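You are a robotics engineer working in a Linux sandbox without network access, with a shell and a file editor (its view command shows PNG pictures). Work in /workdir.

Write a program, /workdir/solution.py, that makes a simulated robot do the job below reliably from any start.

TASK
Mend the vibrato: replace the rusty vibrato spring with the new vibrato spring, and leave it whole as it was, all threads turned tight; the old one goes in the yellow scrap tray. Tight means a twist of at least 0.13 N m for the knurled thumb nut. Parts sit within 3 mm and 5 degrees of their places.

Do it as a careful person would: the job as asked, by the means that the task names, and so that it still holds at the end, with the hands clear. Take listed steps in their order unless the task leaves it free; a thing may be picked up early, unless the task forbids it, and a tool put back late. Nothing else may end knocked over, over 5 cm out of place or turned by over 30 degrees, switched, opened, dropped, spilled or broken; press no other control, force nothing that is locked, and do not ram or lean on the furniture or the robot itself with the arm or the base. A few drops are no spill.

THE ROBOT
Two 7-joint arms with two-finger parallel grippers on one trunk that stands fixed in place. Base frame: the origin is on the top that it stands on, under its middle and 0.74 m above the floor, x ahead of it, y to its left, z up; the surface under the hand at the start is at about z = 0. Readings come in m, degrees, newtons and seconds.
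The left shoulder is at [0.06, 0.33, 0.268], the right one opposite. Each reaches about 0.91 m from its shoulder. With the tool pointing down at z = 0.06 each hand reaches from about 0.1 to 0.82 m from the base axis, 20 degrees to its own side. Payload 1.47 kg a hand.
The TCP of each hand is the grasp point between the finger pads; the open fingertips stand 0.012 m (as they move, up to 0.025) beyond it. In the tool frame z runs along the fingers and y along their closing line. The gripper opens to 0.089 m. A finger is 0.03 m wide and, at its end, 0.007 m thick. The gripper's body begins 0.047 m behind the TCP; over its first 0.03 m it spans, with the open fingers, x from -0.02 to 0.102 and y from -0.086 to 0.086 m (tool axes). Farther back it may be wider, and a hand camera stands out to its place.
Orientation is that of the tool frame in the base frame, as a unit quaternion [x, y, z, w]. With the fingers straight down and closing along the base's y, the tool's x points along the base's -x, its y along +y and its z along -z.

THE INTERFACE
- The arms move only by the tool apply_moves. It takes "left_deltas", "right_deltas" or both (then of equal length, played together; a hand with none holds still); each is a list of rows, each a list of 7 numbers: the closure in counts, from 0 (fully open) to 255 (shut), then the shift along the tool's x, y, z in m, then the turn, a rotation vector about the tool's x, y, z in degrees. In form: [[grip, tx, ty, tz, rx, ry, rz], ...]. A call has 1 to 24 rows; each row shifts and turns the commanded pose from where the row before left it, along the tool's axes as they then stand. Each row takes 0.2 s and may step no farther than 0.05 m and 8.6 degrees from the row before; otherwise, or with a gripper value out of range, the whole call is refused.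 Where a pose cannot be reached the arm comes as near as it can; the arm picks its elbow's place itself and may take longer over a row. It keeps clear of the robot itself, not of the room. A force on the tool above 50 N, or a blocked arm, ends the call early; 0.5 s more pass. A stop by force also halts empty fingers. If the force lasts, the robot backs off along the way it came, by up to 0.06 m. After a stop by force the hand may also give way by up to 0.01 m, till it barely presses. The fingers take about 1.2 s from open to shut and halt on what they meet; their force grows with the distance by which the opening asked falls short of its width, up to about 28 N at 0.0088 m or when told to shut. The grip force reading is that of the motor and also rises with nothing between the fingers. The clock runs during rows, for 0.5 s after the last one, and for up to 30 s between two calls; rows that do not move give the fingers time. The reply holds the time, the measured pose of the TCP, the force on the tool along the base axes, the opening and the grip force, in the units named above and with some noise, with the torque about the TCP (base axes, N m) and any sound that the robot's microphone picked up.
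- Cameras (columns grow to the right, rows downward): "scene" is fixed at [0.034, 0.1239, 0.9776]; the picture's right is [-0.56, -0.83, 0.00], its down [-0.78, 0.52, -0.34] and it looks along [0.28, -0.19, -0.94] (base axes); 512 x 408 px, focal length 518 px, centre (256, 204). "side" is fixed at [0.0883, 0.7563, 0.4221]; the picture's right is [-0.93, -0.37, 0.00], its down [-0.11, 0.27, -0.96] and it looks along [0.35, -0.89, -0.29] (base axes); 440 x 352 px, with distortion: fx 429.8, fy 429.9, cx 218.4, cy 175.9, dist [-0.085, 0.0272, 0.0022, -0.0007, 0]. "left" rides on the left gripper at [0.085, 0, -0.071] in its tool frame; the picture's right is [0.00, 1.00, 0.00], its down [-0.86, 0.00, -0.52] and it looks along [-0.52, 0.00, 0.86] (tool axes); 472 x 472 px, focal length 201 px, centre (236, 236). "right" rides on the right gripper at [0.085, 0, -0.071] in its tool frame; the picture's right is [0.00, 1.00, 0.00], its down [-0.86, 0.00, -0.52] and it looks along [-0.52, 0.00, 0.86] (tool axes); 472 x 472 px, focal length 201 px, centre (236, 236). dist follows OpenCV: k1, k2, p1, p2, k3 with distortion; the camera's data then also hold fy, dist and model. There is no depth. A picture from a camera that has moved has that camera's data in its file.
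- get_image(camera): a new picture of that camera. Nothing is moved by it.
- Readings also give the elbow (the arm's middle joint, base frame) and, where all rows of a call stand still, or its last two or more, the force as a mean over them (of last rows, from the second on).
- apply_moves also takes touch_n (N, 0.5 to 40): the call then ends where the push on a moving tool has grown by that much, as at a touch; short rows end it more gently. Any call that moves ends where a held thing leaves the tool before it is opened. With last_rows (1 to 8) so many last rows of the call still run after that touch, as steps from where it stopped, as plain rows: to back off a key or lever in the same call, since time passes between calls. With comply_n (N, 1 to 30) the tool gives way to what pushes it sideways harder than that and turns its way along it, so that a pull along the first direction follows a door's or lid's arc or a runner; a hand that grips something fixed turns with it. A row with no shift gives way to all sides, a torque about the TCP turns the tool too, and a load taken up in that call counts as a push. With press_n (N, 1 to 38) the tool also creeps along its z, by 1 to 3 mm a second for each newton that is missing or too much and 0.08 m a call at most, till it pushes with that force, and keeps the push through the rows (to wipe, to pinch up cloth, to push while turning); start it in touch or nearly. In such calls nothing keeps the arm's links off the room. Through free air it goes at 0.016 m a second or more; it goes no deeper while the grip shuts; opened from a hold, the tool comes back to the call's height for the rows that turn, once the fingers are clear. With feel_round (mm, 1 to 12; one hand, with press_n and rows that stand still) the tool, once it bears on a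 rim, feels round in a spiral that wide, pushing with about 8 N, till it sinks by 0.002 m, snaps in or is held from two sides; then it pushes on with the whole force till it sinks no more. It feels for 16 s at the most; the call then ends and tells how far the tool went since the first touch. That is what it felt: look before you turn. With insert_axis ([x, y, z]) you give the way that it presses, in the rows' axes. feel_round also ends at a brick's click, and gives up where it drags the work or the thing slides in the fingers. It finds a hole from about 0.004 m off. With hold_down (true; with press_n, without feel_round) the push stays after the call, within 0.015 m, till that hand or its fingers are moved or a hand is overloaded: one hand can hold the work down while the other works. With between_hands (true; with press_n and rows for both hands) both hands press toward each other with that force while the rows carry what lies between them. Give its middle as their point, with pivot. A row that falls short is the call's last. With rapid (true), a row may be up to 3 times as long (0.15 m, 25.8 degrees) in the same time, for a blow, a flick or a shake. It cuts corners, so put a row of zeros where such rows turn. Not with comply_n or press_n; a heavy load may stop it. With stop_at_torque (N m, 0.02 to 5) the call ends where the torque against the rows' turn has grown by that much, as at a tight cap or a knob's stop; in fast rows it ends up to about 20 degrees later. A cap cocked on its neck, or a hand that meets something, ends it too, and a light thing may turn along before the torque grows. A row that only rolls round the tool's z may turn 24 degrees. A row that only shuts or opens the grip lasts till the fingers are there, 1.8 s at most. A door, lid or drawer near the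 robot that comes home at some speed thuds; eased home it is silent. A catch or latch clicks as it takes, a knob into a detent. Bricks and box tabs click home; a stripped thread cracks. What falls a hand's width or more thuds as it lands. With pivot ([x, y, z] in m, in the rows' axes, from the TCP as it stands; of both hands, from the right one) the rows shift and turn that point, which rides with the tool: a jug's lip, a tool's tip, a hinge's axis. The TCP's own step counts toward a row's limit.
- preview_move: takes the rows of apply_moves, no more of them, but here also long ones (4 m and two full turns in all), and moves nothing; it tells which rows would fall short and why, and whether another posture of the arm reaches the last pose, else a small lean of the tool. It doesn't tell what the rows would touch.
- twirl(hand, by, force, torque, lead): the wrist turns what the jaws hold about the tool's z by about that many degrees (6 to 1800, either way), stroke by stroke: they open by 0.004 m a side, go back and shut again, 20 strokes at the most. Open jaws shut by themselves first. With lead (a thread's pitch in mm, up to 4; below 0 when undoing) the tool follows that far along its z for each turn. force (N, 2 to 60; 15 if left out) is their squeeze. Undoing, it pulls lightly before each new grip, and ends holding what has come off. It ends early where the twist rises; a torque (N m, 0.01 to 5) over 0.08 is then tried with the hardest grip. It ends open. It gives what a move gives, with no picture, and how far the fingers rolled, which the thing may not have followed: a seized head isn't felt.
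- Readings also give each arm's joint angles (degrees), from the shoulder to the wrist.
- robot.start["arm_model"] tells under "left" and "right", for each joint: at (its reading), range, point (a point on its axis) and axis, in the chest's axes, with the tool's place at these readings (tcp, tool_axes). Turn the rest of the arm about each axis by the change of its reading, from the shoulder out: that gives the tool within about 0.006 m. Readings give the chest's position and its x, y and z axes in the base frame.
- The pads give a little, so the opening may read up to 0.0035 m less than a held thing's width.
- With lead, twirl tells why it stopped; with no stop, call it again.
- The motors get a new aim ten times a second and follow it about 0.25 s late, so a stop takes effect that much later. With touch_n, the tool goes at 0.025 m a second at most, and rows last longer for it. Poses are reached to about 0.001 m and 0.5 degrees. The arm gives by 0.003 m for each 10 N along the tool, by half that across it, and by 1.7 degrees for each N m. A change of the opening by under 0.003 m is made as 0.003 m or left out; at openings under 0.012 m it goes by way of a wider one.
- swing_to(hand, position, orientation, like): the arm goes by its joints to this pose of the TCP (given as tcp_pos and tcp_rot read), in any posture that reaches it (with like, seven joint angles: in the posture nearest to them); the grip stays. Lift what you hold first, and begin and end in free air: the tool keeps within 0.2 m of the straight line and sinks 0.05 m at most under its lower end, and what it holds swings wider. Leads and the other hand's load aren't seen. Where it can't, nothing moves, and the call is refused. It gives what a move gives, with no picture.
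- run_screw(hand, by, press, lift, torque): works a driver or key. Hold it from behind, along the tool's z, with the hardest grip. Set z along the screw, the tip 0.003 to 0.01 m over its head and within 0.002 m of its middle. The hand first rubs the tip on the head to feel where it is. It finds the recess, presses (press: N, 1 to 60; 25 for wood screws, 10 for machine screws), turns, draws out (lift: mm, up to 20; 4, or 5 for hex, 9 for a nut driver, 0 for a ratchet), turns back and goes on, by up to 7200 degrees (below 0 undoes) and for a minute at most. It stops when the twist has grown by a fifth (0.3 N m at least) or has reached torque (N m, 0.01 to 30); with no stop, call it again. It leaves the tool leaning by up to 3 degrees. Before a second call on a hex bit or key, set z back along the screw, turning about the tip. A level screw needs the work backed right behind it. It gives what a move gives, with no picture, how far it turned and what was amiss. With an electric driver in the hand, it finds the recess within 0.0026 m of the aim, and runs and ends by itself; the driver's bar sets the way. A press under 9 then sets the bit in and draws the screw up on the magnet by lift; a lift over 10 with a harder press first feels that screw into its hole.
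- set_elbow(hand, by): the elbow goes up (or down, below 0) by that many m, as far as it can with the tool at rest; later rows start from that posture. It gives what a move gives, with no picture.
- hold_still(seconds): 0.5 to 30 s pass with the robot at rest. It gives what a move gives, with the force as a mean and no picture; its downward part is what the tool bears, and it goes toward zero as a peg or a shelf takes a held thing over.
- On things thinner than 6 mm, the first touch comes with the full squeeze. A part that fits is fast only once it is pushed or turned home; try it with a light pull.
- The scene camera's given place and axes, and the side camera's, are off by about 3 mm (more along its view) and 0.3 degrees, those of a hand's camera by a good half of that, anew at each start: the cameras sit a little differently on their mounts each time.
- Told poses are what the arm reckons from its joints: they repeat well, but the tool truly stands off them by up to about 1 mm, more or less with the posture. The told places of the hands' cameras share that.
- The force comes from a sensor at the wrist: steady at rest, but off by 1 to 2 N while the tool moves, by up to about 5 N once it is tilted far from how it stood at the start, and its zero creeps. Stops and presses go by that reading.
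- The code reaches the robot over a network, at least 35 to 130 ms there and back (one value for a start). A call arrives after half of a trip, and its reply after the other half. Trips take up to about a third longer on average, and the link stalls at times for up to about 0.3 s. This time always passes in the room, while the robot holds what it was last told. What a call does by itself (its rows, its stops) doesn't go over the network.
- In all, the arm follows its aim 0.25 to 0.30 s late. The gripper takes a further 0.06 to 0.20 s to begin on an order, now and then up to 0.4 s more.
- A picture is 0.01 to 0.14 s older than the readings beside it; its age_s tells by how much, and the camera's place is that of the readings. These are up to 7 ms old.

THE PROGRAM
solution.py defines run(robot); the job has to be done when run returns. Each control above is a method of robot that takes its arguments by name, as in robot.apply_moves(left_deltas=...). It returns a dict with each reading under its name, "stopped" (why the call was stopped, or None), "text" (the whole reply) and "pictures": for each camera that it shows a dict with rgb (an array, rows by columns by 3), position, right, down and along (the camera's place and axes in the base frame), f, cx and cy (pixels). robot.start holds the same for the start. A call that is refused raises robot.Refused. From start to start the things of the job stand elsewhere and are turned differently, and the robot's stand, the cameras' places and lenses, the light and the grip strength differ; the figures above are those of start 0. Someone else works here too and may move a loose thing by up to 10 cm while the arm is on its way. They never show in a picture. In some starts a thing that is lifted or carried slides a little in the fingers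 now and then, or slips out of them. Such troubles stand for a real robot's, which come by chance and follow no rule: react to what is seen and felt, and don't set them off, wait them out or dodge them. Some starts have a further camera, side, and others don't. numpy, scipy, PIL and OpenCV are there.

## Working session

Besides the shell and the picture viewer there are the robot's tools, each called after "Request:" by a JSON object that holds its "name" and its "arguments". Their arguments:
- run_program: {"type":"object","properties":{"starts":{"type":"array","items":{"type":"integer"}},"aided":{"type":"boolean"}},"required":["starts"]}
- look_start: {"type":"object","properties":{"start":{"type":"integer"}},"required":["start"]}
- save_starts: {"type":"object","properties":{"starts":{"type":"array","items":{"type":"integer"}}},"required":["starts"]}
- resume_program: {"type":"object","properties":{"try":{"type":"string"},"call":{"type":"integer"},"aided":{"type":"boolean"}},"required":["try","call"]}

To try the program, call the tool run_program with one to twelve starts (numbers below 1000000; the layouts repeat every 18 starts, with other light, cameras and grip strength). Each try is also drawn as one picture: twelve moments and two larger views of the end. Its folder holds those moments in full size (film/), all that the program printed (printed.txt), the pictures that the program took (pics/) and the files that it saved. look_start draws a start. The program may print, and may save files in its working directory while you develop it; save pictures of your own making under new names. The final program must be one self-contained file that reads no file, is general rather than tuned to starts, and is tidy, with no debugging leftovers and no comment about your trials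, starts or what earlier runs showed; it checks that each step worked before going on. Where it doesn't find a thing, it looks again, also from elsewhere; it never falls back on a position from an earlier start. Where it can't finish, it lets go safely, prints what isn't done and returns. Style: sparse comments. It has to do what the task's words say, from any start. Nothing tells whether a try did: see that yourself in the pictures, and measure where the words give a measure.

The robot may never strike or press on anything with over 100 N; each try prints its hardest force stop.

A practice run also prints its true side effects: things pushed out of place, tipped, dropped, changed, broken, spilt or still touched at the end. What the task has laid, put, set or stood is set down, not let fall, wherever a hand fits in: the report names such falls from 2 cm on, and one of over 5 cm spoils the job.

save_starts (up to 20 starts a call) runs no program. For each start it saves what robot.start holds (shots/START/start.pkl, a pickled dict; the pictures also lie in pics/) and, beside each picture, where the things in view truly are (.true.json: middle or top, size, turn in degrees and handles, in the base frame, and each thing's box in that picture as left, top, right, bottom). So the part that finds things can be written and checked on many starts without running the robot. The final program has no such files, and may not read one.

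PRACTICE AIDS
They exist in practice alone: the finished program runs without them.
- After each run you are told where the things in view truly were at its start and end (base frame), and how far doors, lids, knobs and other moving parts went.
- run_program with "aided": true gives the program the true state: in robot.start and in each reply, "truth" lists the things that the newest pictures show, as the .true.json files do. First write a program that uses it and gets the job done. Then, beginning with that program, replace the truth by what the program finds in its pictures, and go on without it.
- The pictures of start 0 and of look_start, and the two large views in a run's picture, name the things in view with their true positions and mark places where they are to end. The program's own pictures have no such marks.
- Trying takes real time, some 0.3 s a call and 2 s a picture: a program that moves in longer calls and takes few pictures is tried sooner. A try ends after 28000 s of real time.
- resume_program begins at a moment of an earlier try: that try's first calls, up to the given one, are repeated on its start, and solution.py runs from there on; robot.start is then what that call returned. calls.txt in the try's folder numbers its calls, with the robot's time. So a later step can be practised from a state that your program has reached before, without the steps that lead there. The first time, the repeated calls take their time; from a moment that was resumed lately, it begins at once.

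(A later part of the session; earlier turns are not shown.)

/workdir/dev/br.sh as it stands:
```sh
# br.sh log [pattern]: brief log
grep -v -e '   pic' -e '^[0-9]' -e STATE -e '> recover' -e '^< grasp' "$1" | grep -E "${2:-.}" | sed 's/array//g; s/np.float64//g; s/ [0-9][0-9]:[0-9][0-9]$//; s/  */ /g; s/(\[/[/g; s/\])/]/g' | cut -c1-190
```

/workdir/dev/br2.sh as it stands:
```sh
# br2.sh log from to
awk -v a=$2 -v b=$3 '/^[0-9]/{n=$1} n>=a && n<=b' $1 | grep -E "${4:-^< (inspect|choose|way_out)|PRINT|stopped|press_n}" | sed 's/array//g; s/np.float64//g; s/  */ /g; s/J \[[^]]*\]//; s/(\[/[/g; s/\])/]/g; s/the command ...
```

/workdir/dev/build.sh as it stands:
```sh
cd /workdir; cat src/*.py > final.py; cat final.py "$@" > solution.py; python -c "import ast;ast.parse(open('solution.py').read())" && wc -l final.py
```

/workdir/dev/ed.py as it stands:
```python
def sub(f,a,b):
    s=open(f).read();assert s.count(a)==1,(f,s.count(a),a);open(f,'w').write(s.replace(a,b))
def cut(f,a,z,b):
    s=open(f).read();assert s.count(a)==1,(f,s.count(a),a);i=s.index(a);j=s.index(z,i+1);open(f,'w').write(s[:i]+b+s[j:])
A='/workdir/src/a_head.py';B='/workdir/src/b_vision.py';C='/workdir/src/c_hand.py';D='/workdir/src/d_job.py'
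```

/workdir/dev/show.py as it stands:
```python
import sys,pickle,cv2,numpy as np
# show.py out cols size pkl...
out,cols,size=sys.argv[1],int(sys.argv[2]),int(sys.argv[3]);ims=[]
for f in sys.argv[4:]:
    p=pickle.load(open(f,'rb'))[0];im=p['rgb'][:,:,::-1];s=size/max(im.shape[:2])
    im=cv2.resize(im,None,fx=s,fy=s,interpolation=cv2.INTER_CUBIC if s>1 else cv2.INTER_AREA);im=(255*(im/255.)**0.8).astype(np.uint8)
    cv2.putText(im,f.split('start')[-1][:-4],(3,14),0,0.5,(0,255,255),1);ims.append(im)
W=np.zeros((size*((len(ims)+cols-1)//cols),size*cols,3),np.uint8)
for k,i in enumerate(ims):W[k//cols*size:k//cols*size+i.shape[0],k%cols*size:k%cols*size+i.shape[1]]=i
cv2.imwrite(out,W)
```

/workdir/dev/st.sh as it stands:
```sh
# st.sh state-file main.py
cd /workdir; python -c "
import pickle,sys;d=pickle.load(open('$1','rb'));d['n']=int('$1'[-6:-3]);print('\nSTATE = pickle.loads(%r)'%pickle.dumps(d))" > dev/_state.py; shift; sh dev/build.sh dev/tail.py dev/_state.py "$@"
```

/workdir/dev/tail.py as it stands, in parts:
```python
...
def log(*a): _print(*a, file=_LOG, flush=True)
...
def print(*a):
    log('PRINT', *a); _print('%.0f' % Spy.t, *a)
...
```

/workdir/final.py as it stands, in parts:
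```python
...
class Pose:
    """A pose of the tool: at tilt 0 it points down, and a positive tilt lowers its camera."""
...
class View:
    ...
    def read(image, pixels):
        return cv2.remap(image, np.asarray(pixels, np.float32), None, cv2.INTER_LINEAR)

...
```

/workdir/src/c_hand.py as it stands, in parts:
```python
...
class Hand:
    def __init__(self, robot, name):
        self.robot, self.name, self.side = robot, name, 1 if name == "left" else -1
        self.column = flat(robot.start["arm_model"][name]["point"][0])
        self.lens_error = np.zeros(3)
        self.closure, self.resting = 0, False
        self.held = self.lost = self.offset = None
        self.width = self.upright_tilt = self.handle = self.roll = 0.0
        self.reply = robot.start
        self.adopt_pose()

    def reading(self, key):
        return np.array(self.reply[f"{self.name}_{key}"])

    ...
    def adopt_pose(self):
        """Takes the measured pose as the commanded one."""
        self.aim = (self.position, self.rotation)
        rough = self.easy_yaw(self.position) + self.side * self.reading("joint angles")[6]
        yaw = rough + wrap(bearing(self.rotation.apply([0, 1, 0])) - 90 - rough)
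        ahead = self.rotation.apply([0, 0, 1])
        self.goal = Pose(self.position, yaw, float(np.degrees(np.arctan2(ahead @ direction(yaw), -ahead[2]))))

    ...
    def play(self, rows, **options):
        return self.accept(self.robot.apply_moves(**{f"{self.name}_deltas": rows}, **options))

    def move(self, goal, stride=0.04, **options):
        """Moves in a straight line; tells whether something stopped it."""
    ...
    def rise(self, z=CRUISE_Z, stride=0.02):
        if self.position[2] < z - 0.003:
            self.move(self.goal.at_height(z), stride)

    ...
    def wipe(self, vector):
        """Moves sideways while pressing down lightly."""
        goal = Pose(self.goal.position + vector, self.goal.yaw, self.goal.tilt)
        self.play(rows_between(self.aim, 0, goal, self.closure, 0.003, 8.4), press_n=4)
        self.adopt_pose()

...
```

```bash
cd /workdir; cat > dev/e7.py <<'E'
exec(open('dev/ed.py').read())
cut(C, "        goal = Pose(self.goal.position + vector, self.goal.yaw, self.goal.tilt)\n        self.play(rows_between", "        self.adopt_pose()", '''        self.move(Pose(self.goal.position + vector, self.goal.yaw, self.goal.tilt), 0.001, press_n=4)
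''')
E
python dev/e7.py; grep -A4 "def wipe" src/c_hand.py; cat > dev/m1.py <<'E'
def main(job):
    h = job.left; h.closure = 255
    h.wipe(np.array([0.026, -0.015, 0]))
    print(h.position, h.reading('contact_force'), h.reply['stopped'])
    h.rise()
E
sh dev/st.sh runs/046_start10/state_024.st dev/m1.py
```

```text
    def wipe(self, vector):
        """Moves sideways while pressing down lightly."""
        self.move(Pose(self.goal.position + vector, self.goal.yaw, self.goal.tilt), 0.001, press_n=4)
        self.adopt_pose()

1470 final.py
```

Request:
{"name": "resume_program", "arguments": {"try": "046_start10", "call": 74, "aided": true}}

```text
start 10: the program ran to its end; ended at 302 s after 3 calls; force stops 0; side effects: none; picture: runs/049_start10/film.png
truly, at the start (base frame, m): new vibrato spring middle [0.193, -0.119, 0.011], turned 90.0 degrees; vibrato arm middle [0.282, 0.123, 0.066], turned -90.0 degrees; fibre washer middle [0.282, 0.08, 0.072], turned -90.0 degrees; knurled thumb nut middle [0.282, 0.08, 0.079], turned -90.0 degrees; rusty vibrato spring middle [0.282, 0.08, 0.048], turned -90.0 degrees; scrap tray top [0.303, -0.155, 0.016], turned -90.0 degrees; vibrato leaflet middle [0.612, 0.127, 0.133], turned -91.0 degrees; yellow scrap tray middle [0.303, -0.155, 0.024], turned -90.0 degrees; vibrato tailpiece middle [0.318, 0.08, 0.048], turned -90.0 degrees; grey work board middle [0.333, 0.09, 0.012], turned -90.0 degrees
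truly, at the end (base frame, m): new vibrato spring middle [0.193, -0.119, 0.011], turned 90.0 degrees; vibrato arm middle [0.282, 0.124, 0.066], turned -90.0 degrees; fibre washer middle [0.324, 0.086, 0.036], turned -91.0 degrees; knurled thumb nut middle [0.416, 0.151, 0.018], turned 90.0 degrees; rusty vibrato spring middle [0.282, 0.081, 0.049], turned -90.0 degrees; scrap tray top [0.303, -0.155, 0.016], turned -90.0 degrees; vibrato tailpiece middle [0.318, 0.081, 0.048], turned -90.0 degrees; grey work board middle [0.333, 0.09, 0.012], turned -90.0 degrees; yellow scrap tray middle [0.303, -0.155, 0.024], turned -90.0 degrees; vibrato leaflet middle [0.612, 0.127, 0.133], turned -91.0 degrees; polishing cloth middle [0.196, -0.48, 0.018], its own corners [[0.13, -0.416, 0.001], [0.102, -0.496, 0.023], [0.252, -0.476, 0.001], [0.221, -0.374, 0.001]], 25% lying open; folded red t-shirt middle [0.172, -0.742, 0.029], turned -89.0 degrees; folded red t-shirt middle [0.179, -0.739, 0.009], turned -91.0 degrees
301 [0.333  0.082  0.0607] [-1.7  0.6  3.8] None
```

```bash
cd /workdir; for s in 0 1 2 3 4 5 6 7 9 10 11; do echo "-- $s: $(grep -a -E 'STAGED|^> draw_out|met something|slipped' runs/046_start$s/log.txt | grep -v '^[0-9]' | sed -E 's/PRINT STAGED (.{6}).*-> (.*)/DROP \1\2/; s/> draw_out (left|right) ([a-z ]+) S.*/draw \2/; s/PRINT Setback: the fingers met.*/MET/; s/PRINT Setback: the (.*) slipped.*/slip \1/; s/ +/ /g' | tr '\n' ';')"; done; sh dev/br2.sh runs/046_start5/log.txt 40 85 '^< (inspect|choose|way_out)|PRINT|TOUCH|press_n' | cut -c1-125
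```

```text
-- 0: DROP rusty [ 3. -138. 25.] 0;DROP washer[61. 20. 36.] 0;DROP thumb [207. 40. 10.] 90;
-- 1: DROP thumb [51. 27. 40.] 0;draw thumb nut;DROP washer[44. 23. 36.] 0;draw washer;DROP new sp[-153. -46. 11.] 90;
-- 2: DROP thumb [67. 1. 40.] 180;DROP rusty [ 1. -19. 52.] 5;DROP washer[40. 22. 36.] 0;draw washer;draw washer;draw washer;slip thumb nut;
-- 3: DROP thumb [216. 11. 10.] 90;draw thumb nut;MET;draw thumb nut;DROP washer[33. 24. 36.] 0;draw washer;draw washer;DROP rusty [ 69. -126. 25.] 180;
-- 4: DROP thumb [47. 27. 40.] 0;draw thumb nut;DROP rusty [236. -16. 11.] 90;draw rusty spring;MET;draw rusty spring;DROP new sp[ 17. -20. 47.] 0;draw new spring;draw new spring;
-- 5: DROP thumb [218. 21. 10.] 90;draw thumb nut;MET;draw thumb nut;
-- 6: DROP thumb [134. 44. 22.] 90;DROP washer[176. 36. 2.] 180;slip vibrato arm;DROP rusty [ 57. -179. 23.] 90;MET;MET;draw rusty spring;
-- 7: DROP new sp[-97. -48. 11.] 90;
-- 9: slip thumb nut;draw thumb nut;slip vibrato arm;DROP rusty [ -3. -169. 23.] 90;slip rusty spring;DROP new sp[-112. -43. 13.] 0;
-- 10: DROP washer[24. 19. 36.] 180;draw washer;draw washer;draw washer;MET;draw washer;draw washer;DROP new sp[ 57. -59. 47.] 180;DROP thumb [ 62. -15. 40.] 0;MET;
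-- 11: DROP rusty [ -6. -16. 51.] 14;DROP new sp[ 55. -182. 25.] 180;DROP washer[117. 52. 19.] 27;MET;
< inspect S[0.5018 0.104 0.011 ] lean 84 head 92.2 q 0.79) (([0.501, 0.102, 0.01 ], -177.0, 90), 'err', [0.8, 2. , 1. ])
< way_out [-0.0212 0.0212 0. ] 
< choose P[0.5018 0.104 0.047 ] 45 0) 
51 l 245.3 apply 8 {3.0} [0.502, 0.1044, 0.0452] Fz 0.8 op 0.0   8 (left hand): TOUCH; 
52 l 247.9 apply 10 {'press_n': 4} [0.4809, 0.1253, 0.0424] Fz 0.2 op 0.0  
< inspect S[0.4963 0.1185 0.0055] lean 0 head 0.0 q 0.87) (([0.495, 0.118, 0.006], -116.0, 0), 'err', [ 1.3, 0.5, -0.5])
< choose P[0.4963 0.1185 0.0265] -0 0) 
61 l 262.4 apply 10 {3.0} [0.4962, 0.118, 0.0315] Fz 0.5 op 0.034   10 (left hand): TOUCH; 
PRINT Setback: the fingers met something on their way to the thumb nut.
< inspect S[0.4959 0.1167 0.0044] lean 12 head 134.2 q 0.90) (([0.495, 0.118, 0.006], -116.0, 0), 'err', [ 0.9, -1.3, -1.6])
< way_out [-0.015 0. 0. ] 
< choose P[0.4959 0.1167 0.037 ] -105 0) 
72 r 283.9 apply 7 {3.0} [0.4968, 0.1166, 0.0354] Fz 0.9 op 0.0   7 (right hand): TOUCH; 
73 r 285.7 apply 6 {'press_n': 4} [0.4832, 0.1162, 0.0353] Fz 2.8 op 0.0  
< inspect S[0.4816 0.1176 0.0055] lean 0 head 0.0 q 0.87) (([0.482, 0.117, 0.006], -116.0, 0), 'err', [-0.4, 0.6, -0.5])
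< choose P[0.4816 0.1176 0.0265] -90 0) 
```

```bash
cd /workdir; sed -i 's/^SEED, BUDGET, WHICH = .*/SEED, BUDGET, WHICH = 1, 3, (NUT, WASHER, ARM, OLD_SPRING, NEW_SPRING)/' dev/m_fault.py; sh dev/build.sh dev/tail.py dev/m_fault.py
```

```text
1470 final.py
```

Request:
{"name": "run_program", "arguments": {"starts": [12,13,14,15,16,17,20,22,27,120], "aided": true}}

```text
start 12: the program ran to its end; ended at 2815 s after 2088 calls; force stops 1, the hardest at 50 N; side effects: none; picture: runs/050_start12/film.png
truly, at the start (base frame, m): new vibrato spring middle [0.194, -0.117, 0.013], turned -28.0 degrees; vibrato arm middle [0.282, 0.123, 0.066], turned -90.0 degrees; fibre washer middle [0.282, 0.08, 0.072], turned -90.0 degrees; knurled thumb nut middle [0.282, 0.08, 0.079], turned -90.0 degrees; rusty vibrato spring middle [0.282, 0.08, 0.048], turned -90.0 degrees; scrap tray top [0.303, -0.155, 0.016], turned -90.0 degrees; yellow scrap tray middle [0.303, -0.155, 0.024], turned -90.0 degrees; vibrato leaflet middle [0.616, 0.095, 0.133], turned -89.0 degrees; vibrato tailpiece middle [0.318, 0.08, 0.048], turned -90.0 degrees; grey work board middle [0.333, 0.09, 0.012], turned -90.0 degrees
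truly, at the end (base frame, m): new vibrato spring middle [0.019, -0.264, 0.011], turned 56.0 degrees; vibrato arm middle [0.39, 0.279, 0.017], turned -90.0 degrees; fibre washer middle [0.414, 0.155, 0.025], turned -161.0 degrees; knurled thumb nut middle [0.415, 0.153, 0.018], turned 90.0 degrees; rusty vibrato spring middle [0.302, -0.155, 0.029], turned -90.0 degrees; scrap tray top [0.303, -0.155, 0.016], turned -90.0 degrees; polishing cloth middle [0.196, -0.48, 0.018], its own corners [[0.13, -0.416, 0.001], [0.102, -0.496, 0.023], [0.252, -0.476, 0.001], [0.221, -0.374, 0.001]], 25% lying open; yellow scrap tray middle [0.303, -0.155, 0.024], turned -90.0 degrees; folded red t-shirt middle [0.172, -0.742, 0.029], turned -89.0 degrees; folded red t-shirt middle [0.179, -0.739, 0.009], turned -91.0 degrees
261 STAGED washer [65. 36.] -> [40. 15. 36.] 0
261 Setback: staged.
397 Setback: the grip missed the new spring.
429 STAGED new sp [-15. -19.] -> [-262. -345.   11.] 90
429 Setback: staged.
831 Setback: the new spring was not found.
1173 Setback: the new spring was not found.
1430 Setback: the new spring was not found.
1722 Setback: the new spring was not found.
1940 Setback: the new spring was not found.
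2300 Setback: the new spring was not found.
2585 Setback: the new spring was not found.
2811 Setback: the new spring was not found.
2815 Not done: fit the new spring, fit the vibrato arm, fit the washer, fit the thumb nut.

start 13: the program ran to its end; ended at 1031 s after 441 calls; force stops 0; side effects: none; picture: runs/050_start13/film.png
truly, at the start (base frame, m): new vibrato spring middle [0.233, -0.084, 0.025], turned -43.0 degrees; vibrato arm middle [0.282, 0.123, 0.066], turned -90.0 degrees; fibre washer middle [0.282, 0.08, 0.072], turned -90.0 degrees; knurled thumb nut middle [0.282, 0.08, 0.079], turned -90.0 degrees; rusty vibrato spring middle [0.282, 0.08, 0.048], turned -90.0 degrees; scrap tray top [0.303, -0.155, 0.016], turned -90.0 degrees; yellow scrap tray middle [0.303, -0.155, 0.024], turned -90.0 degrees; vibrato tailpiece middle [0.318, 0.08, 0.048], turned -90.0 degrees; grey work board middle [0.333, 0.09, 0.012], turned -90.0 degrees; vibrato leaflet middle [0.603, -0.011, 0.133], turned -88.0 degrees
truly, at the end (base frame, m): new vibrato spring middle [0.282, 0.081, 0.048], turned -135.0 degrees; vibrato arm middle [0.282, 0.124, 0.066], turned -91.0 degrees; fibre washer middle [0.282, 0.08, 0.072], turned -91.0 degrees; knurled thumb nut middle [0.282, 0.081, 0.079], turned -54.0 degrees; rusty vibrato spring middle [0.303, -0.153, 0.029], turned -74.0 degrees; scrap tray top [0.303, -0.155, 0.016], turned -90.0 degrees; polishing cloth middle [0.196, -0.48, 0.018], its own corners [[0.13, -0.416, 0.001], [0.102, -0.496, 0.023], [0.252, -0.476, 0.001], [0.221, -0.374, 0.001]], 25% lying open; yellow scrap tray middle [0.303, -0.155, 0.024], turned -90.0 degrees; folded red t-shirt middle [0.172, -0.742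, 0.029], turned -89.0 degrees; folded red t-shirt middle [0.179, -0.739, 0.009], turned -91.0 degrees
235 Setback: the thumb nut slipped out of the fingers.
260 STAGED thumb  [48. 49.] -> [ 47. 111.  18.] 180
260 Setback: staged.
281 Setback: the fingers met something on their way to the thumb nut.
296 Setback: the fingers met something on their way to the thumb nut.
396 STAGED vibrat [41. 58.] -> [25. 77. 36.] 167
396 Setback: staged.
422 Setback: the vibrato arm slipped out of the fingers.
451 Setback: the vibrato arm slipped out of the fingers.
553 STAGED new sp [-16. -53.] -> [-120. -147.   11.] 90
553 Setback: staged.
835 Setback: the thumb nut slid past the start of its thread, and has been turned over.
1031 The vibrato is mended.

start 14: the program ran to its end; ended at 1555 s after 552 calls; force stops 1, the hardest at 50 N; side effects: none; picture: runs/050_start14/film.png
truly, at the start (base frame, m): new vibrato spring middle [0.334, -0.171, 0.025], turned 41.0 degrees; vibrato arm middle [0.282, 0.023, 0.066], turned -90.0 degrees; fibre washer middle [0.282, -0.02, 0.072], turned -90.0 degrees; knurled thumb nut middle [0.282, -0.02, 0.079], turned -90.0 degrees; rusty vibrato spring middle [0.282, -0.02, 0.048], turned -90.0 degrees; scrap tray top [0.303, -0.255, 0.016], turned -90.0 degrees; yellow scrap tray middle [0.303, -0.255, 0.024], turned -90.0 degrees; vibrato tailpiece middle [0.318, -0.02, 0.048], turned -90.0 degrees; vibrato leaflet middle [0.615, 0.024, 0.133], turned -91.0 degrees; grey work board middle [0.333, -0.01, 0.012], turned -90.0 degrees; polishing cloth middle [0.196, -0.58, 0.018], its own corners [[0.13, -0.516, 0.001], [0.102, -0.596, 0.023], [0.252, -0.576, 0.001], [0.221, -0.474, 0.001]], 25% lying open
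truly, at the end (base frame, m): new vibrato spring middle [0.334, -0.171, 0.025], turned 41.0 degrees; vibrato arm middle [0.296, 0.075, 0.045], turned -86.0 degrees; fibre washer middle [0.416, 0.05, 0.025], turned -90.0 degrees; knurled thumb nut middle [0.418, 0.051, 0.018], turned -90.0 degrees; rusty vibrato spring middle [0.283, -0.019, 0.049], turned -90.0 degrees; scrap tray top [0.303, -0.255, 0.016], turned -90.0 degrees; polishing cloth middle [0.196, -0.58, 0.018], its own corners [[0.13, -0.516, 0.001], [0.102, -0.596, 0.023], [0.252, -0.576, 0.001], [0.221, -0.474, 0.001]], 25% lying open; yellow scrap tray middle [0.303, -0.255, 0.024], turned -90.0 degrees
295 STAGED vibrat [30. 42.] -> [16. 52. 45.] 91
295 Setback: staged.
429 Setback: the left hand was stopped: stopped in row 17 (left hand): the arm was blocked (hand on something outside); the commanded pose is now the measured one.
622 Setback: the vibrato arm was not found.
863 Setback: the vibrato arm was not found.
1034 Setback: the vibrato arm was not found.
1233 Setback: the vibrato arm was not found.
1330 Setback: the grip missed the vibrato arm.
1412 Setback: the fingers met something on their way to the vibrato arm.
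1509 Setback: the fingers met something on their way to the vibrato arm.
1549 Setback: the grip missed the vibrato arm.
1555 Not done: put the rusty spring in the tray, fit the new spring, fit the vibrato arm, fit the washer, fit the thumb nut.

start 15: the program ran to its end; ended at 852 s after 331 calls; force stops 0; side effects: none; picture: runs/050_start15/film.png
truly, at the start (base frame, m): new vibrato spring middle [0.273, -0.065, 0.025], turned -90.0 degrees; vibrato arm middle [0.282, 0.123, 0.066], turned -90.0 degrees; fibre washer middle [0.282, 0.08, 0.072], turned -90.0 degrees; knurled thumb nut middle [0.282, 0.08, 0.079], turned -90.0 degrees; rusty vibrato spring middle [0.282, 0.08, 0.048], turned -90.0 degrees; scrap tray top [0.258, -0.163, 0.016], turned -116.0 degrees; vibrato leaflet middle [0.625, 0.103, 0.133], turned -88.0 degrees; yellow scrap tray middle [0.258, -0.163, 0.024], turned -116.0 degrees; vibrato tailpiece middle [0.318, 0.08, 0.048], turned -90.0 degrees; grey work board middle [0.333, 0.09, 0.012], turned -90.0 degrees
truly, at the end (base frame, m): new vibrato spring middle [0.282, 0.08, 0.048], turned 45.0 degrees; vibrato arm middle [0.283, 0.123, 0.066], turned -91.0 degrees; fibre washer middle [0.282, 0.08, 0.072], turned -90.0 degrees; knurled thumb nut middle [0.282, 0.08, 0.079], turned 85.0 degrees; rusty vibrato spring middle [0.258, -0.163, 0.029], turned -79.0 degrees; scrap tray top [0.258, -0.163, 0.016], turned -116.0 degrees; polishing cloth middle [0.196, -0.48, 0.018], its own corners [[0.13, -0.416, 0.001], [0.102, -0.496, 0.023], [0.252, -0.476, 0.001], [0.221, -0.374, 0.001]], 25% lying open; yellow scrap tray middle [0.258, -0.163, 0.024], turned -116.0 degrees; folded red t-shirt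 middle [0.172, -0.742, 0.029], turned -89.0 degrees; folded red t-shirt middle [0.179, -0.739, 0.009], turned -91.0 degrees
234 STAGED thumb  [78. 42.] -> [87. 42. 40.] 90
234 Setback: staged.
308 STAGED vibrat [33. 47.] -> [30. 69. 47.] 16
308 Setback: staged.
435 STAGED new sp [ -5. -80.] -> [ -51. -172.   23.] 89
435 Setback: staged.
446 Setback: the fingers met something on their way to the new spring.
852 The vibrato is mended.

start 16: the program ran to its end; ended at 1039 s after 411 calls; force stops 0; side effects: none; picture: runs/050_start16/film.png
truly, at the start (base frame, m): new vibrato spring middle [0.347, -0.078, 0.025], turned 136.0 degrees; vibrato arm middle [0.282, 0.123, 0.066], turned -90.0 degrees; fibre washer middle [0.282, 0.08, 0.072], turned -90.0 degrees; knurled thumb nut middle [0.282, 0.08, 0.079], turned -90.0 degrees; rusty vibrato spring middle [0.282, 0.08, 0.048], turned -90.0 degrees; scrap tray top [0.235, -0.153, 0.016], turned 153.0 degrees; vibrato leaflet middle [0.619, 0.096, 0.133], turned -87.0 degrees; vibrato tailpiece middle [0.318, 0.08, 0.048], turned -90.0 degrees; grey work board middle [0.333, 0.09, 0.012], turned -90.0 degrees; yellow scrap tray middle [0.235, -0.153, 0.024], turned 153.0 degrees
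truly, at the end (base frame, m): new vibrato spring middle [0.281, 0.08, 0.048], turned 137.0 degrees; vibrato arm middle [0.281, 0.123, 0.066], turned -89.0 degrees; fibre washer middle [0.281, 0.08, 0.072], turned -117.0 degrees; knurled thumb nut middle [0.282, 0.08, 0.079], turned 129.0 degrees; rusty vibrato spring middle [0.236, -0.154, 0.029], turned -90.0 degrees; scrap tray top [0.235, -0.153, 0.016], turned 153.0 degrees; polishing cloth middle [0.196, -0.48, 0.018], its own corners [[0.13, -0.416, 0.001], [0.101, -0.496, 0.023], [0.252, -0.476, 0.001], [0.221, -0.374, 0.001]], 25% lying open; yellow scrap tray middle [0.235, -0.153, 0.024], turned 153.0 degrees; folded red t-shirt middle [0.172, -0.742, 0.029], turned -89.0 degrees; folded red t-shirt middle [0.179, -0.739, 0.009], turned -91.0 degrees
238 STAGED thumb  [84. 44.] -> [209.  42.  10.] 90
238 Setback: staged.
296 STAGED washer [82. 43.] -> [142.  42.  14.] 180
296 Setback: staged.
310 Setback: the grip missed the washer.
333 Setback: the grip missed the washer.
410 STAGED vibrat [ 8. 11.] -> [64. 21. 57.] 169
410 Setback: staged.
492 Setback: the grip missed the vibrato arm.
841 Setback: the thumb nut slid past the start of its thread, and has been turned over.
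1039 The vibrato is mended.

start 17: the program ran to its end; ended at 900 s after 375 calls; force stops 0; side effects: scrap tray was pushed out of place; picture: runs/050_start17/film.png
truly, at the start (base frame, m): new vibrato spring middle [0.193, -0.139, 0.011], turned 88.0 degrees; vibrato arm middle [0.282, 0.123, 0.066], turned -90.0 degrees; fibre washer middle [0.282, 0.08, 0.072], turned -90.0 degrees; knurled thumb nut middle [0.282, 0.08, 0.079], turned -90.0 degrees; rusty vibrato spring middle [0.282, 0.08, 0.048], turned -90.0 degrees; scrap tray top [0.303, -0.155, 0.016], turned -90.0 degrees; vibrato tailpiece middle [0.318, 0.08, 0.048], turned -90.0 degrees; grey work board middle [0.333, 0.09, 0.012], turned -90.0 degrees; vibrato leaflet middle [0.606, 0.083, 0.133], turned -93.0 degrees; yellow scrap tray middle [0.303, -0.155, 0.024], turned -90.0 degrees
truly, at the end (base frame, m): new vibrato spring middle [0.282, 0.08, 0.048], turned -137.0 degrees; vibrato arm middle [0.283, 0.124, 0.066], turned -91.0 degrees; fibre washer middle [0.283, 0.08, 0.072], turned -162.0 degrees; knurled thumb nut middle [0.282, 0.08, 0.079], turned 77.0 degrees; rusty vibrato spring middle [0.36, -0.045, 0.031], turned 92.0 degrees; scrap tray top [0.359, -0.008, 0.038], turned -178.0 degrees; polishing cloth middle [0.196, -0.48, 0.018], its own corners [[0.13, -0.416, 0.001], [0.101, -0.496, 0.023], [0.252, -0.476, 0.001], [0.221, -0.374, 0.001]], 25% lying open; folded red t-shirt middle [0.172, -0.742, 0.029], turned -89.0 degrees; folded red t-shirt middle [0.179, -0.739, 0.009], turned -91.0 degrees
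263 STAGED washer [40. 22.] -> [55. 21. 36.] 0
263 Setback: staged.
284 Setback: the washer slipped out of the fingers.
376 STAGED rusty  [  6. -73.] -> [  -1. -161.   23.] 90
376 Setback: staged.
395 Setback: the grip missed the rusty spring.
509 STAGED new sp [ 75. -78.] -> [  51. -183.   23.] 90
509 Setback: staged.
558 Setback: the fingers met something on their way to the new spring.
704 Setback: the thumb nut slipped out of the fingers.
900 The vibrato is mended.

start 20: the program ran to its end; ended at 752 s after 411 calls; force stops 0; side effects: vb rusty was dropped, not set down; picture: runs/050_start20/film.png
truly, at the start (base frame, m): new vibrato spring middle [0.296, -0.081, 0.025], turned -116.0 degrees; vibrato arm middle [0.282, 0.123, 0.066], turned -90.0 degrees; fibre washer middle [0.282, 0.08, 0.072], turned -90.0 degrees; knurled thumb nut middle [0.282, 0.08, 0.079], turned -90.0 degrees; rusty vibrato spring middle [0.282, 0.08, 0.048], turned -90.0 degrees; scrap tray top [0.303, -0.155, 0.016], turned -90.0 degrees; vibrato tailpiece middle [0.318, 0.08, 0.048], turned -90.0 degrees; yellow scrap tray middle [0.303, -0.155, 0.024], turned -90.0 degrees; grey work board middle [0.333, 0.09, 0.012], turned -90.0 degrees; vibrato leaflet middle [0.623, 0.118, 0.133], turned -91.0 degrees
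truly, at the end (base frame, m): new vibrato spring middle [0.296, -0.086, 0.025], turned -120.0 degrees; vibrato arm middle [0.392, 0.278, 0.017], turned -90.0 degrees; fibre washer middle [0.303, -0.156, 0.018], turned -59.0 degrees; knurled thumb nut middle [0.418, 0.151, 0.018], turned 89.0 degrees; rusty vibrato spring middle [0.72, -0.132, 0.011], turned -6.0 degrees; scrap tray top [0.304, -0.155, 0.016], turned -90.0 degrees; polishing cloth middle [0.196, -0.48, 0.018], its own corners [[0.13, -0.416, 0.001], [0.101, -0.496, 0.023], [0.252, -0.476, 0.001], [0.221, -0.374, 0.001]], 25% lying open; yellow scrap tray middle [0.304, -0.155, 0.024], turned -90.0 degrees; folded red t-shirt middle [0.172, -0.742, 0.029], turned -89.0 degrees; folded red t-shirt middle [0.179, -0.739, 0.009], turned -91.0 degrees
264 STAGED washer [37. 20.] -> [47. 22. 36.] 0
264 Setback: staged.
337 STAGED rusty  [  5. -65.] -> [ 162. -181.   23.] 92
337 Setback: staged.
380 Setback: the grip missed the rusty spring.
482 Setback: the rusty spring was not found.
523 Setback: the rusty spring was not found.
558 Setback: the rusty spring was not found.
607 Setback: the rusty spring was not found.
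639 Setback: the rusty spring was not found.
678 Setback: the rusty spring was not found.
711 Setback: the rusty spring was not found.
749 Setback: the rusty spring was not found.
752 Not done: put the rusty spring in the tray, fit the new spring, fit the vibrato arm, fit the washer, fit the thumb nut.

start 22: the program ran to its end; ended at 813 s after 341 calls; force stops 0; side effects: none; picture: runs/050_start22/film.png
truly, at the start (base frame, m): new vibrato spring middle [0.086, -0.164, 0.013], turned -6.0 degrees; vibrato arm middle [0.182, 0.073, 0.066], turned -90.0 degrees; fibre washer middle [0.182, 0.03, 0.072], turned -90.0 degrees; knurled thumb nut middle [0.182, 0.03, 0.079], turned -90.0 degrees; rusty vibrato spring middle [0.182, 0.03, 0.048], turned -90.0 degrees; scrap tray top [0.203, -0.205, 0.016], turned -90.0 degrees; vibrato leaflet middle [0.521, -0.041, 0.133], turned -91.0 degrees; vibrato tailpiece middle [0.218, 0.03, 0.048], turned -90.0 degrees; grey work board middle [0.233, 0.04, 0.012], turned -90.0 degrees; yellow scrap tray middle [0.203, -0.205, 0.024], turned -90.0 degrees
truly, at the end (base frame, m): new vibrato spring middle [0.183, 0.027, 0.048], turned -9.0 degrees; vibrato arm middle [0.182, 0.071, 0.066], turned -90.0 degrees; fibre washer middle [0.182, 0.028, 0.072], turned -90.0 degrees; knurled thumb nut middle [0.182, 0.028, 0.079], turned 103.0 degrees; rusty vibrato spring middle [0.203, -0.208, 0.029], turned -90.0 degrees; scrap tray top [0.203, -0.206, 0.016], turned -90.0 degrees; polishing cloth middle [0.096, -0.53, 0.018], its own corners [[0.03, -0.466, 0.001], [0.002, -0.546, 0.023], [0.152, -0.526, 0.001], [0.121, -0.424, 0.001]], 25% lying open; yellow scrap tray middle [0.203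, -0.206, 0.024], turned -90.0 degrees
325 Setback: the left hand has no way to get at the new spring.
488 STAGED washer [40. 22.] -> [40. 22. 36.] 0
488 Setback: staged.
564 Setback: the grip missed the thumb nut.
599 STAGED thumb  [29. 37.] -> [ 34. -16.  40.] 0
599 Setback: staged.
813 The vibrato is mended.

start 27: the program ran to its end; ended at 1612 s after 1086 calls; force stops 0; side effects: none; picture: runs/050_start27/film.png
truly, at the start (base frame, m): new vibrato spring middle [0.202, -0.096, 0.013], turned 15.0 degrees; vibrato arm middle [0.282, 0.123, 0.066], turned -90.0 degrees; fibre washer middle [0.282, 0.08, 0.072], turned -90.0 degrees; knurled thumb nut middle [0.282, 0.08, 0.079], turned -90.0 degrees; rusty vibrato spring middle [0.282, 0.08, 0.048], turned -90.0 degrees; scrap tray top [0.315, -0.151, 0.016], turned -77.0 degrees; vibrato tailpiece middle [0.318, 0.08, 0.048], turned -90.0 degrees; yellow scrap tray middle [0.315, -0.151, 0.024], turned -77.0 degrees; grey work board middle [0.333, 0.09, 0.012], turned -90.0 degrees; vibrato leaflet middle [0.609, 0.009, 0.133], turned -95.0 degrees
truly, at the end (base frame, m): new vibrato spring middle [0.202, -0.096, 0.013], turned 15.0 degrees; vibrato arm middle [0.391, 0.28, 0.017], turned -90.0 degrees; fibre washer middle [0.149, 0.351, 0.002], turned -142.0 degrees; knurled thumb nut middle [0.41, 0.139, 0.018], turned 81.0 degrees; rusty vibrato spring middle [0.326, 0.086, 0.045], turned -33.0 degrees; scrap tray top [0.315, -0.151, 0.016], turned -77.0 degrees; polishing cloth middle [0.196, -0.48, 0.018], its own corners [[0.13, -0.416, 0.001], [0.102, -0.496, 0.023], [0.252, -0.476, 0.001], [0.221, -0.374, 0.001]], 25% lying open; yellow scrap tray middle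 [0.315, -0.151, 0.024], turned -77.0 degrees; folded red t-shirt middle [0.172, -0.742, 0.029], turned -89.0 degrees; folded red t-shirt middle [0.179, -0.739, 0.009], turned -91.0 degrees
262 STAGED washer [95. 50.] -> [136.  44.  14.] 180
262 Setback: staged.
328 STAGED vibrat [52. 74.] -> [52. 84. 43.] 14
328 Setback: staged.
380 STAGED rusty  [  4. -32.] -> [ 17. -16.  45.] 90
380 Setback: staged.
494 Setback: the fingers met something on their way to the rusty spring.
564 Setback: the fingers met something on their way to the rusty spring.
624 Setback: the fingers met something on their way to the rusty spring.
675 Setback: the grip missed the rusty spring.
843 Setback: the grip missed the rusty spring.
946 Setback: the left hand has no way to get at the rusty spring.
966 Setback: the right hand has no way to get at the rusty spring.
1215 Setback: the fingers met something on their way to the rusty spring.
1605 Setback: the grip missed the rusty spring.
1612 Not done: put the rusty spring in the tray, fit the new spring, fit the vibrato arm, fit the washer, fit the thumb nut.

start 120: the program ran to its end; ended at 865 s after 352 calls; force stops 0; side effects: none; picture: runs/050_start120/film.png
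truly, at the start (base frame, m): new vibrato spring middle [0.194, -0.117, 0.013], turned -28.0 degrees; vibrato arm middle [0.282, 0.123, 0.066], turned -90.0 degrees; fibre washer middle [0.282, 0.08, 0.072], turned -90.0 degrees; knurled thumb nut middle [0.282, 0.08, 0.079], turned -90.0 degrees; rusty vibrato spring middle [0.282, 0.08, 0.048], turned -90.0 degrees; scrap tray top [0.303, -0.155, 0.016], turned -90.0 degrees; yellow scrap tray middle [0.303, -0.155, 0.024], turned -90.0 degrees; vibrato leaflet middle [0.616, 0.095, 0.133], turned -89.0 degrees; vibrato tailpiece middle [0.318, 0.08, 0.048], turned -90.0 degrees; grey work board middle [0.333, 0.09, 0.012], turned -90.0 degrees
truly, at the end (base frame, m): new vibrato spring middle [0.282, 0.079, 0.048], turned -22.0 degrees; vibrato arm middle [0.282, 0.123, 0.066], turned -90.0 degrees; fibre washer middle [0.282, 0.08, 0.072], turned -157.0 degrees; knurled thumb nut middle [0.282, 0.08, 0.079], turned -93.0 degrees; rusty vibrato spring middle [0.303, -0.156, 0.029], turned -89.0 degrees; scrap tray top [0.303, -0.155, 0.016], turned -90.0 degrees; polishing cloth middle [0.196, -0.48, 0.018], its own corners [[0.13, -0.416, 0.001], [0.101, -0.496, 0.023], [0.252, -0.476, 0.001], [0.221, -0.374, 0.001]], 25% lying open; yellow scrap tray middle [0.303, -0.155, 0.024], turned -90.0 degrees; folded red t-shirt middle [0.172, -0.742, 0.029], turned -89.0 degrees; folded red t-shirt middle [0.179, -0.739, 0.009], turned -91.0 degrees
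232 STAGED thumb  [57. 31.] -> [65. -6. 44.] 90
232 Setback: staged.
260 Setback: the thumb nut slipped out of the fingers.
288 Setback: the thumb nut slipped out of the fingers.
357 STAGED washer [33. 18.] -> [34. 18. 36.] 0
357 Setback: staged.
415 Setback: the washer slipped out of the fingers.
476 STAGED vibrat [38. 54.] -> [37. 64. 47.] 16
476 Setback: staged.
865 The vibrato is mended.
```

```bash
cd /workdir; for s in 12 14; do echo "== $s"; grep -a -B3 -E "passed its limit|was blocked" runs/050_start$s/log.txt | grep -v PRINT | sed 's/array//g; s/  */ /g' | cut -c1-170 | head -12; done; echo "== 17"; n=$(grep -a -B1 "STAGED new sp" runs/050_start17/log.txt | head -1 | awk '{print $1}'); sh dev/br2.sh runs/050_start17/log.txt $n $((n+75)) '^< (inspect|choose|way_out|grasp)|^> (set_down|put_on|draw)|PRINT|TOUCH|press_n|apply 1 ' | cut -c1-125 | head -40
```

```text
== 12
1307 l 1843.8 apply 16 [-0.0312, -0.0754, 0.1704] Fz 0.6 op 0.0885 J [-1, 21, 107, 132, -23, 56, 31] ["left hand out of reach, approached as far as the arm can: row 1 (ro
> inspect right new spring S([ 0.0061 -0.2579 0.02 ] lean 0 head 0.0 q 0.00) 13:00
1308 r 1846.0 apply 8 [0.2267, -0.1437, 0.2992] Fz 0.7 op 0.0888 J [-92, 52, 154, 141, -20, 88, 12] 
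1309 r 1848.2 apply 8 [0.0157, -0.1442, 0.1692] Fz -0.1 op 0.0888 J [-55, 67, 158, 170, -19, 74, 37] stopped in row 8 (right hand): the force on the tool passed its limit
1310 r 1849.3 set_e 0 {'by': 0.2} [0.0157, -0.1439, 0.1692] Fz -0.4 op 0.0888 J [-68, 64, 171, 171, -7, 71, 26] ['right hand out of reach, approached as far as the arm ca
1311 pic 1311_right
1312 r 1851.0 apply 5 [0.185, -0.1142, 0.17] Fz -0.2 op 0.0888 J [-72, 58, 137, 160, -37, 73, 7] ['the left wrist leant on something, up to 7 N']
1313 r 1852.7 apply 9 [0.0405, -0.1863, 0.155] Fz 1.2 op 0.0888 J [-59, 88, 157, 177, -22, 88, 37] stopped in row 6 (left hand): the arm was blocked (hand on the other ar
1314 r 1853.7 set_e 0 {'by': 0.2} [0.0407, -0.1869, 0.1544] Fz -0.7 op 0.0888 J [-69, 83, 166, 178, -13, 85, 26] ['right hand out of reach, approached as far as the arm c
1315 pic 1315_right
1316 r 1855.8 apply 4 [0.0315, -0.1883, 0.1531] Fz 0.0 op 0.0888 J [-67, 85, 164, 178, -13, 85, 32] stopped in row 2 (left hand): the arm was blocked (hand on the other a
== 14
< inspect S([0.4482 0.6563 0.0202] lean 7 head 91.3 q 0.46 roll 84) ('truth', (([0.299 , 0.0321, 0.045 ]), -86.0, 91), 'err', ([149.2, 624.2, -24.8]))
> grasp left vibrato arm S([0.4482 0.6563 0.0202] lean 7 head 91.3 q 0.46 roll 84) 46:48
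< choose P([0.4481 0.6589 0.0411] 271 7) 
107 l 428.6 apply 24 [0.4089, 0.6081, 0.1319] Fz -0.3 op 0.0343 J [1, 6, -39, 126, 3, 51, -33] stopped in row 17 (left hand): the arm was blocked (hand on something outsi
--
122 pic 122_right
< inspect None ('truth', (([0.299 , 0.0321, 0.045 ]), -86.0, 91), 'err', None)
123 r 454.1 apply 19 [0.3049, -0.4501, 0.2984] Fz -0.2 op 0.0888 J [-11, -41, -10, 140, -7, 81, -48] ['hardest press of base, trunk or arm so far: 51 N']
124 l 455.9 apply 8 [0.3953, 0.6032, 0.2352] Fz 0.7 op 0.0888 J [23, -13, -58, 122, -12, 65, -97] stopped in row 7 (left hand): the force on the tool passed its limit at 
== 17
PRINT STAGED new sp [ 75. -78.] -> [ 51. -183. 23.] 90
PRINT Setback: staged.
< inspect S[ 0.3339 -0.1025 0.023 ] lean 90 head 0.0 q 0.95) (([ 0.333, -0.103, 0.023], 90.0, 90), 'err', [0.9, 0.5, 0. ])
< choose P[ 0.3194 -0.1025 0.044 ] -0 9) 
224 r 529.4 apply 1 [0.3198, -0.1022, 0.0441] Fz -0.2 op 0.024  
< grasp False 
> set_down right 49:31
< choose P[ 0.4122 -0.0663 0.0474] -90 -63) 
231 r 544.0 apply 15 {3.0} [0.4119, -0.0656, 0.054] Fz 0.9 op 0.024   5 (right hand): TOUCH; 
232 r 545.2 apply 1 [0.4117, -0.0657, 0.0545] Fz 2.7 op 0.0363  
< inspect S[ 0.414 -0.0572 0.0245] lean 0 head 0.0 q 0.84) (([ 0.414, -0.057, 0.025], -77.0, 180), 'err', [ 0. , -0.2, -0.5])
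< choose P[ 0.414 -0.0572 0.0475] -90 0) 
241 r 557.8 apply 10 {3.0} [0.4142, -0.0576, 0.0593] Fz 0.7 op 0.0345   6 (right hand): TOUCH; 
PRINT Setback: the fingers met something on their way to the new spring.
243 r 560.1 apply 1 [0.4145, -0.0579, 0.1697] Fz -0.1 op 0.0345  
< inspect S[ 0.4135 -0.0557 0.0245] lean 0 head 0.0 q 0.89) (([ 0.414, -0.057, 0.025], -77.0, 180), 'err', [-0.5, 1.3, -0.5])
< choose P[ 0.4135 -0.0557 0.0475] 150 0) 
254 l 581.5 apply 1 [0.4141, -0.0562, 0.0478] Fz 0.5 op 0.0213  
< grasp True 
> put_on_stud left 51:04
260 l 589.2 apply 1 [0.283, 0.0809, 0.1318] Fz 0.0 op 0.0213  
261 l 590.1 apply 1 [0.2831, 0.0814, 0.1259] Fz 0.1 op 0.0213  
262 l 590.9 apply 1 [0.2831, 0.0813, 0.1262] Fz 0.2 op 0.0213  
263 l 591.8 apply 1 [0.2821, 0.0813, 0.126] Fz 0.0 op 0.0213  
265 l 599.2 apply 7 {4} [0.2822, 0.081, 0.0718] Fz 0.6 op 0.0213   7 (left hand): TOUCH; 
266 l 600.2 apply 1 [0.2822, 0.081, 0.0717] Fz 0.0 op 0.0324  
268 l 603.2 apply 1 [0.2827, 0.0818, 0.1317] Fz 0.1 op 0.0888  
270 l 605.2 apply 1 [0.2827, 0.0818, 0.1316] Fz 0.0 op 0.0141  
271 l 606.0 apply 1 [0.2818, 0.0821, 0.1175] Fz 0.5 op 0.0141  
272 l 609.2 apply 15 {3} [0.2824, 0.0812, 0.0864] Fz 0.5 op 0.0141   13 (left hand): TOUCH; 
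< inspect S[0.3926 0.235 0.0171] lean -0 head 89.7 q 0.67 roll -1) (([0.392, 0.234, 0.017], -90.0, 0), 'err', [0.6, 1. , 0.1]
< choose P[0.3926 0.235 0.0381] 90 0) 
282 l 626.0 apply 1 [0.3924, 0.2349, 0.0386] Fz 0.3 op 0.0219  
< grasp True 
> put_on_stud left 52:15
288 l 633.9 apply 1 [0.2826, 0.0814, 0.1316] Fz -0.3 op 0.0219  
```

```bash
cd /workdir; for s in 20 27; do echo "== $s"; sh dev/br.sh runs/050_start$s/log.txt 'inspect S|PRINT|^> (set_down|draw)' | sed -n '/STAGED rusty/,$p' | sed "s/('truth', (/T/; s/'err'.*//; s/> draw_out \([a-z]*\) .*/draw \1/" | cut -c1-110 | head -16; done
```

```text
== 20
PRINT STAGED rusty [ 5. -65.] -> [ 162. -181. 23.] 92
PRINT Setback: staged.
< inspect S[0.4194 0.1495 0.0275] lean 39 head -28.9 q 0.85) T[ 0.72 , -0.132, 0.011], -6.0, 90), 
< inspect S[0.4201 0.1483 0.0292] lean 41 head -31.9 q 0.85) T[ 0.72 , -0.132, 0.011], -6.0, 90), 
PRINT Setback: the grip missed the rusty spring.
< inspect S[0.4169 0.1534 0.0237] lean 0 head 0.0 q 0.84) T[ 0.72 , -0.132, 0.011], -6.0, 90), 
< inspect S[0.4168 0.1532 0.0234] lean 0 head 0.0 q 0.84) T[ 0.72 , -0.132, 0.011], -6.0, 90), 
> set_down right 
PRINT Setback: the rusty spring was not found.
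PRINT Setback: the rusty spring was not found.
PRINT Setback: the rusty spring was not found.
PRINT Setback: the rusty spring was not found.
PRINT Setback: the rusty spring was not found.
PRINT Setback: the rusty spring was not found.
PRINT Setback: the rusty spring was not found.
PRINT Setback: the rusty spring was not found.
== 27
PRINT STAGED rusty [ 4. -32.] -> [ 17. -16. 45.] 90
PRINT Setback: staged.
< inspect S[0.2994 0.0617 0.0479] lean 75 head 45.4 q 0.75) T[0.3 , 0.065, 0.045], -36.0, 90), 
< inspect S[0.3013 0.0621 0.0465] lean 0 head 0.0 q 0.64) T[0.3 , 0.065, 0.045], -36.0, 90), 
draw left
< inspect S[0.3009 0.0628 0.0465] lean 0 head 0.0 q 0.63) T[0.3 , 0.065, 0.045], -36.0, 90), 
draw left
< inspect S[0.3004 0.0625 0.0465] lean 0 head 0.0 q 0.63) T[0.3 , 0.065, 0.045], -36.0, 90), 
draw left
< inspect S[0.3004 0.0632 0.0465] lean 0 head 0.0 q 0.65) T[0.3 , 0.065, 0.045], -36.0, 90), 
PRINT Setback: the fingers met something on their way to the rusty spring.
< inspect S[0.3008 0.068 0.0465] lean 0 head 0.0 q 0.67) T[0.3 , 0.065, 0.045], -36.0, 90), 
< inspect S[0.3011 0.0685 0.0465] lean 0 head 0.0 q 0.64) T[0.3 , 0.065, 0.045], -36.0, 90), 
draw right
< inspect S[0.3009 0.0681 0.0465] lean 0 head 0.0 q 0.66) T[0.3 , 0.064, 0.045], -36.0, 90), 
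draw right
```

```bash
cd /workdir; cat > dev/t26.py <<'E'
import glob, re, numpy as np, collections
out = collections.defaultdict(list)
for f in glob.glob('/workdir/runs/0[2345]*/log.txt'):
    part = None
    for l in open(f, errors='replace'):
        if l.startswith('> grasp'): part = l.split(' S(')[0].split(None, 3)[3]; F = []
        elif part and ' op ' in l: F.append((float(l.split(' op ')[1].split()[0]), 'touch_n' in l))
        elif l.startswith('< grasp') and part:
            i = [k for k, x in enumerate(F) if x[1]]
            if i and len(F) > i[-1] + 1: out[part].append(round(F[i[-1] + 1][0] * 2000) / 2)
            part = None
        elif l.startswith('> '): part = None
for p, v in out.items(): print(p, sorted(collections.Counter(v).items()))
E
python dev/t26.py; n=$(grep -a -B1 "STAGED rusty" runs/050_start27/log.txt | head -1 | awk '{print $1}'); sh dev/br2.sh runs/050_start27/log.txt $n $((n+42)) '^< (choose|way_out)|TOUCH|press_n' | cut -c1-100; m=$(grep -a -B1 "STAGED vibrat" runs/050_start14/log.txt | head -1 | awk '{print $1}'); python dev/show.py v.png 3 420 $(ls runs/050_start27/*.pkl | awk -F/ -v n=$n '$3+0>n' | sed -n '2,4p') $(ls runs/050_start14/*.pkl | awk -F/ -v n=$m '$3+0>n' | sed -n '1,3p')
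```

```text
washer [(25.5, 40), (26.0, 7), (26.5, 6), (27.0, 6)]
rusty spring [(21.0, 1), (21.5, 3), (22.0, 4), (25.0, 1), (26.0, 1)]
new spring [(21.0, 18), (21.5, 37), (22.0, 31), (24.0, 1), (24.5, 1), (25.0, 3)]
vibrato arm [(10.0, 3), (13.5, 1), (22.0, 101), (22.5, 4), (23.0, 1)]
thumb nut [(20.5, 14), (21.0, 23), (21.5, 23), (22.0, 40)]
```

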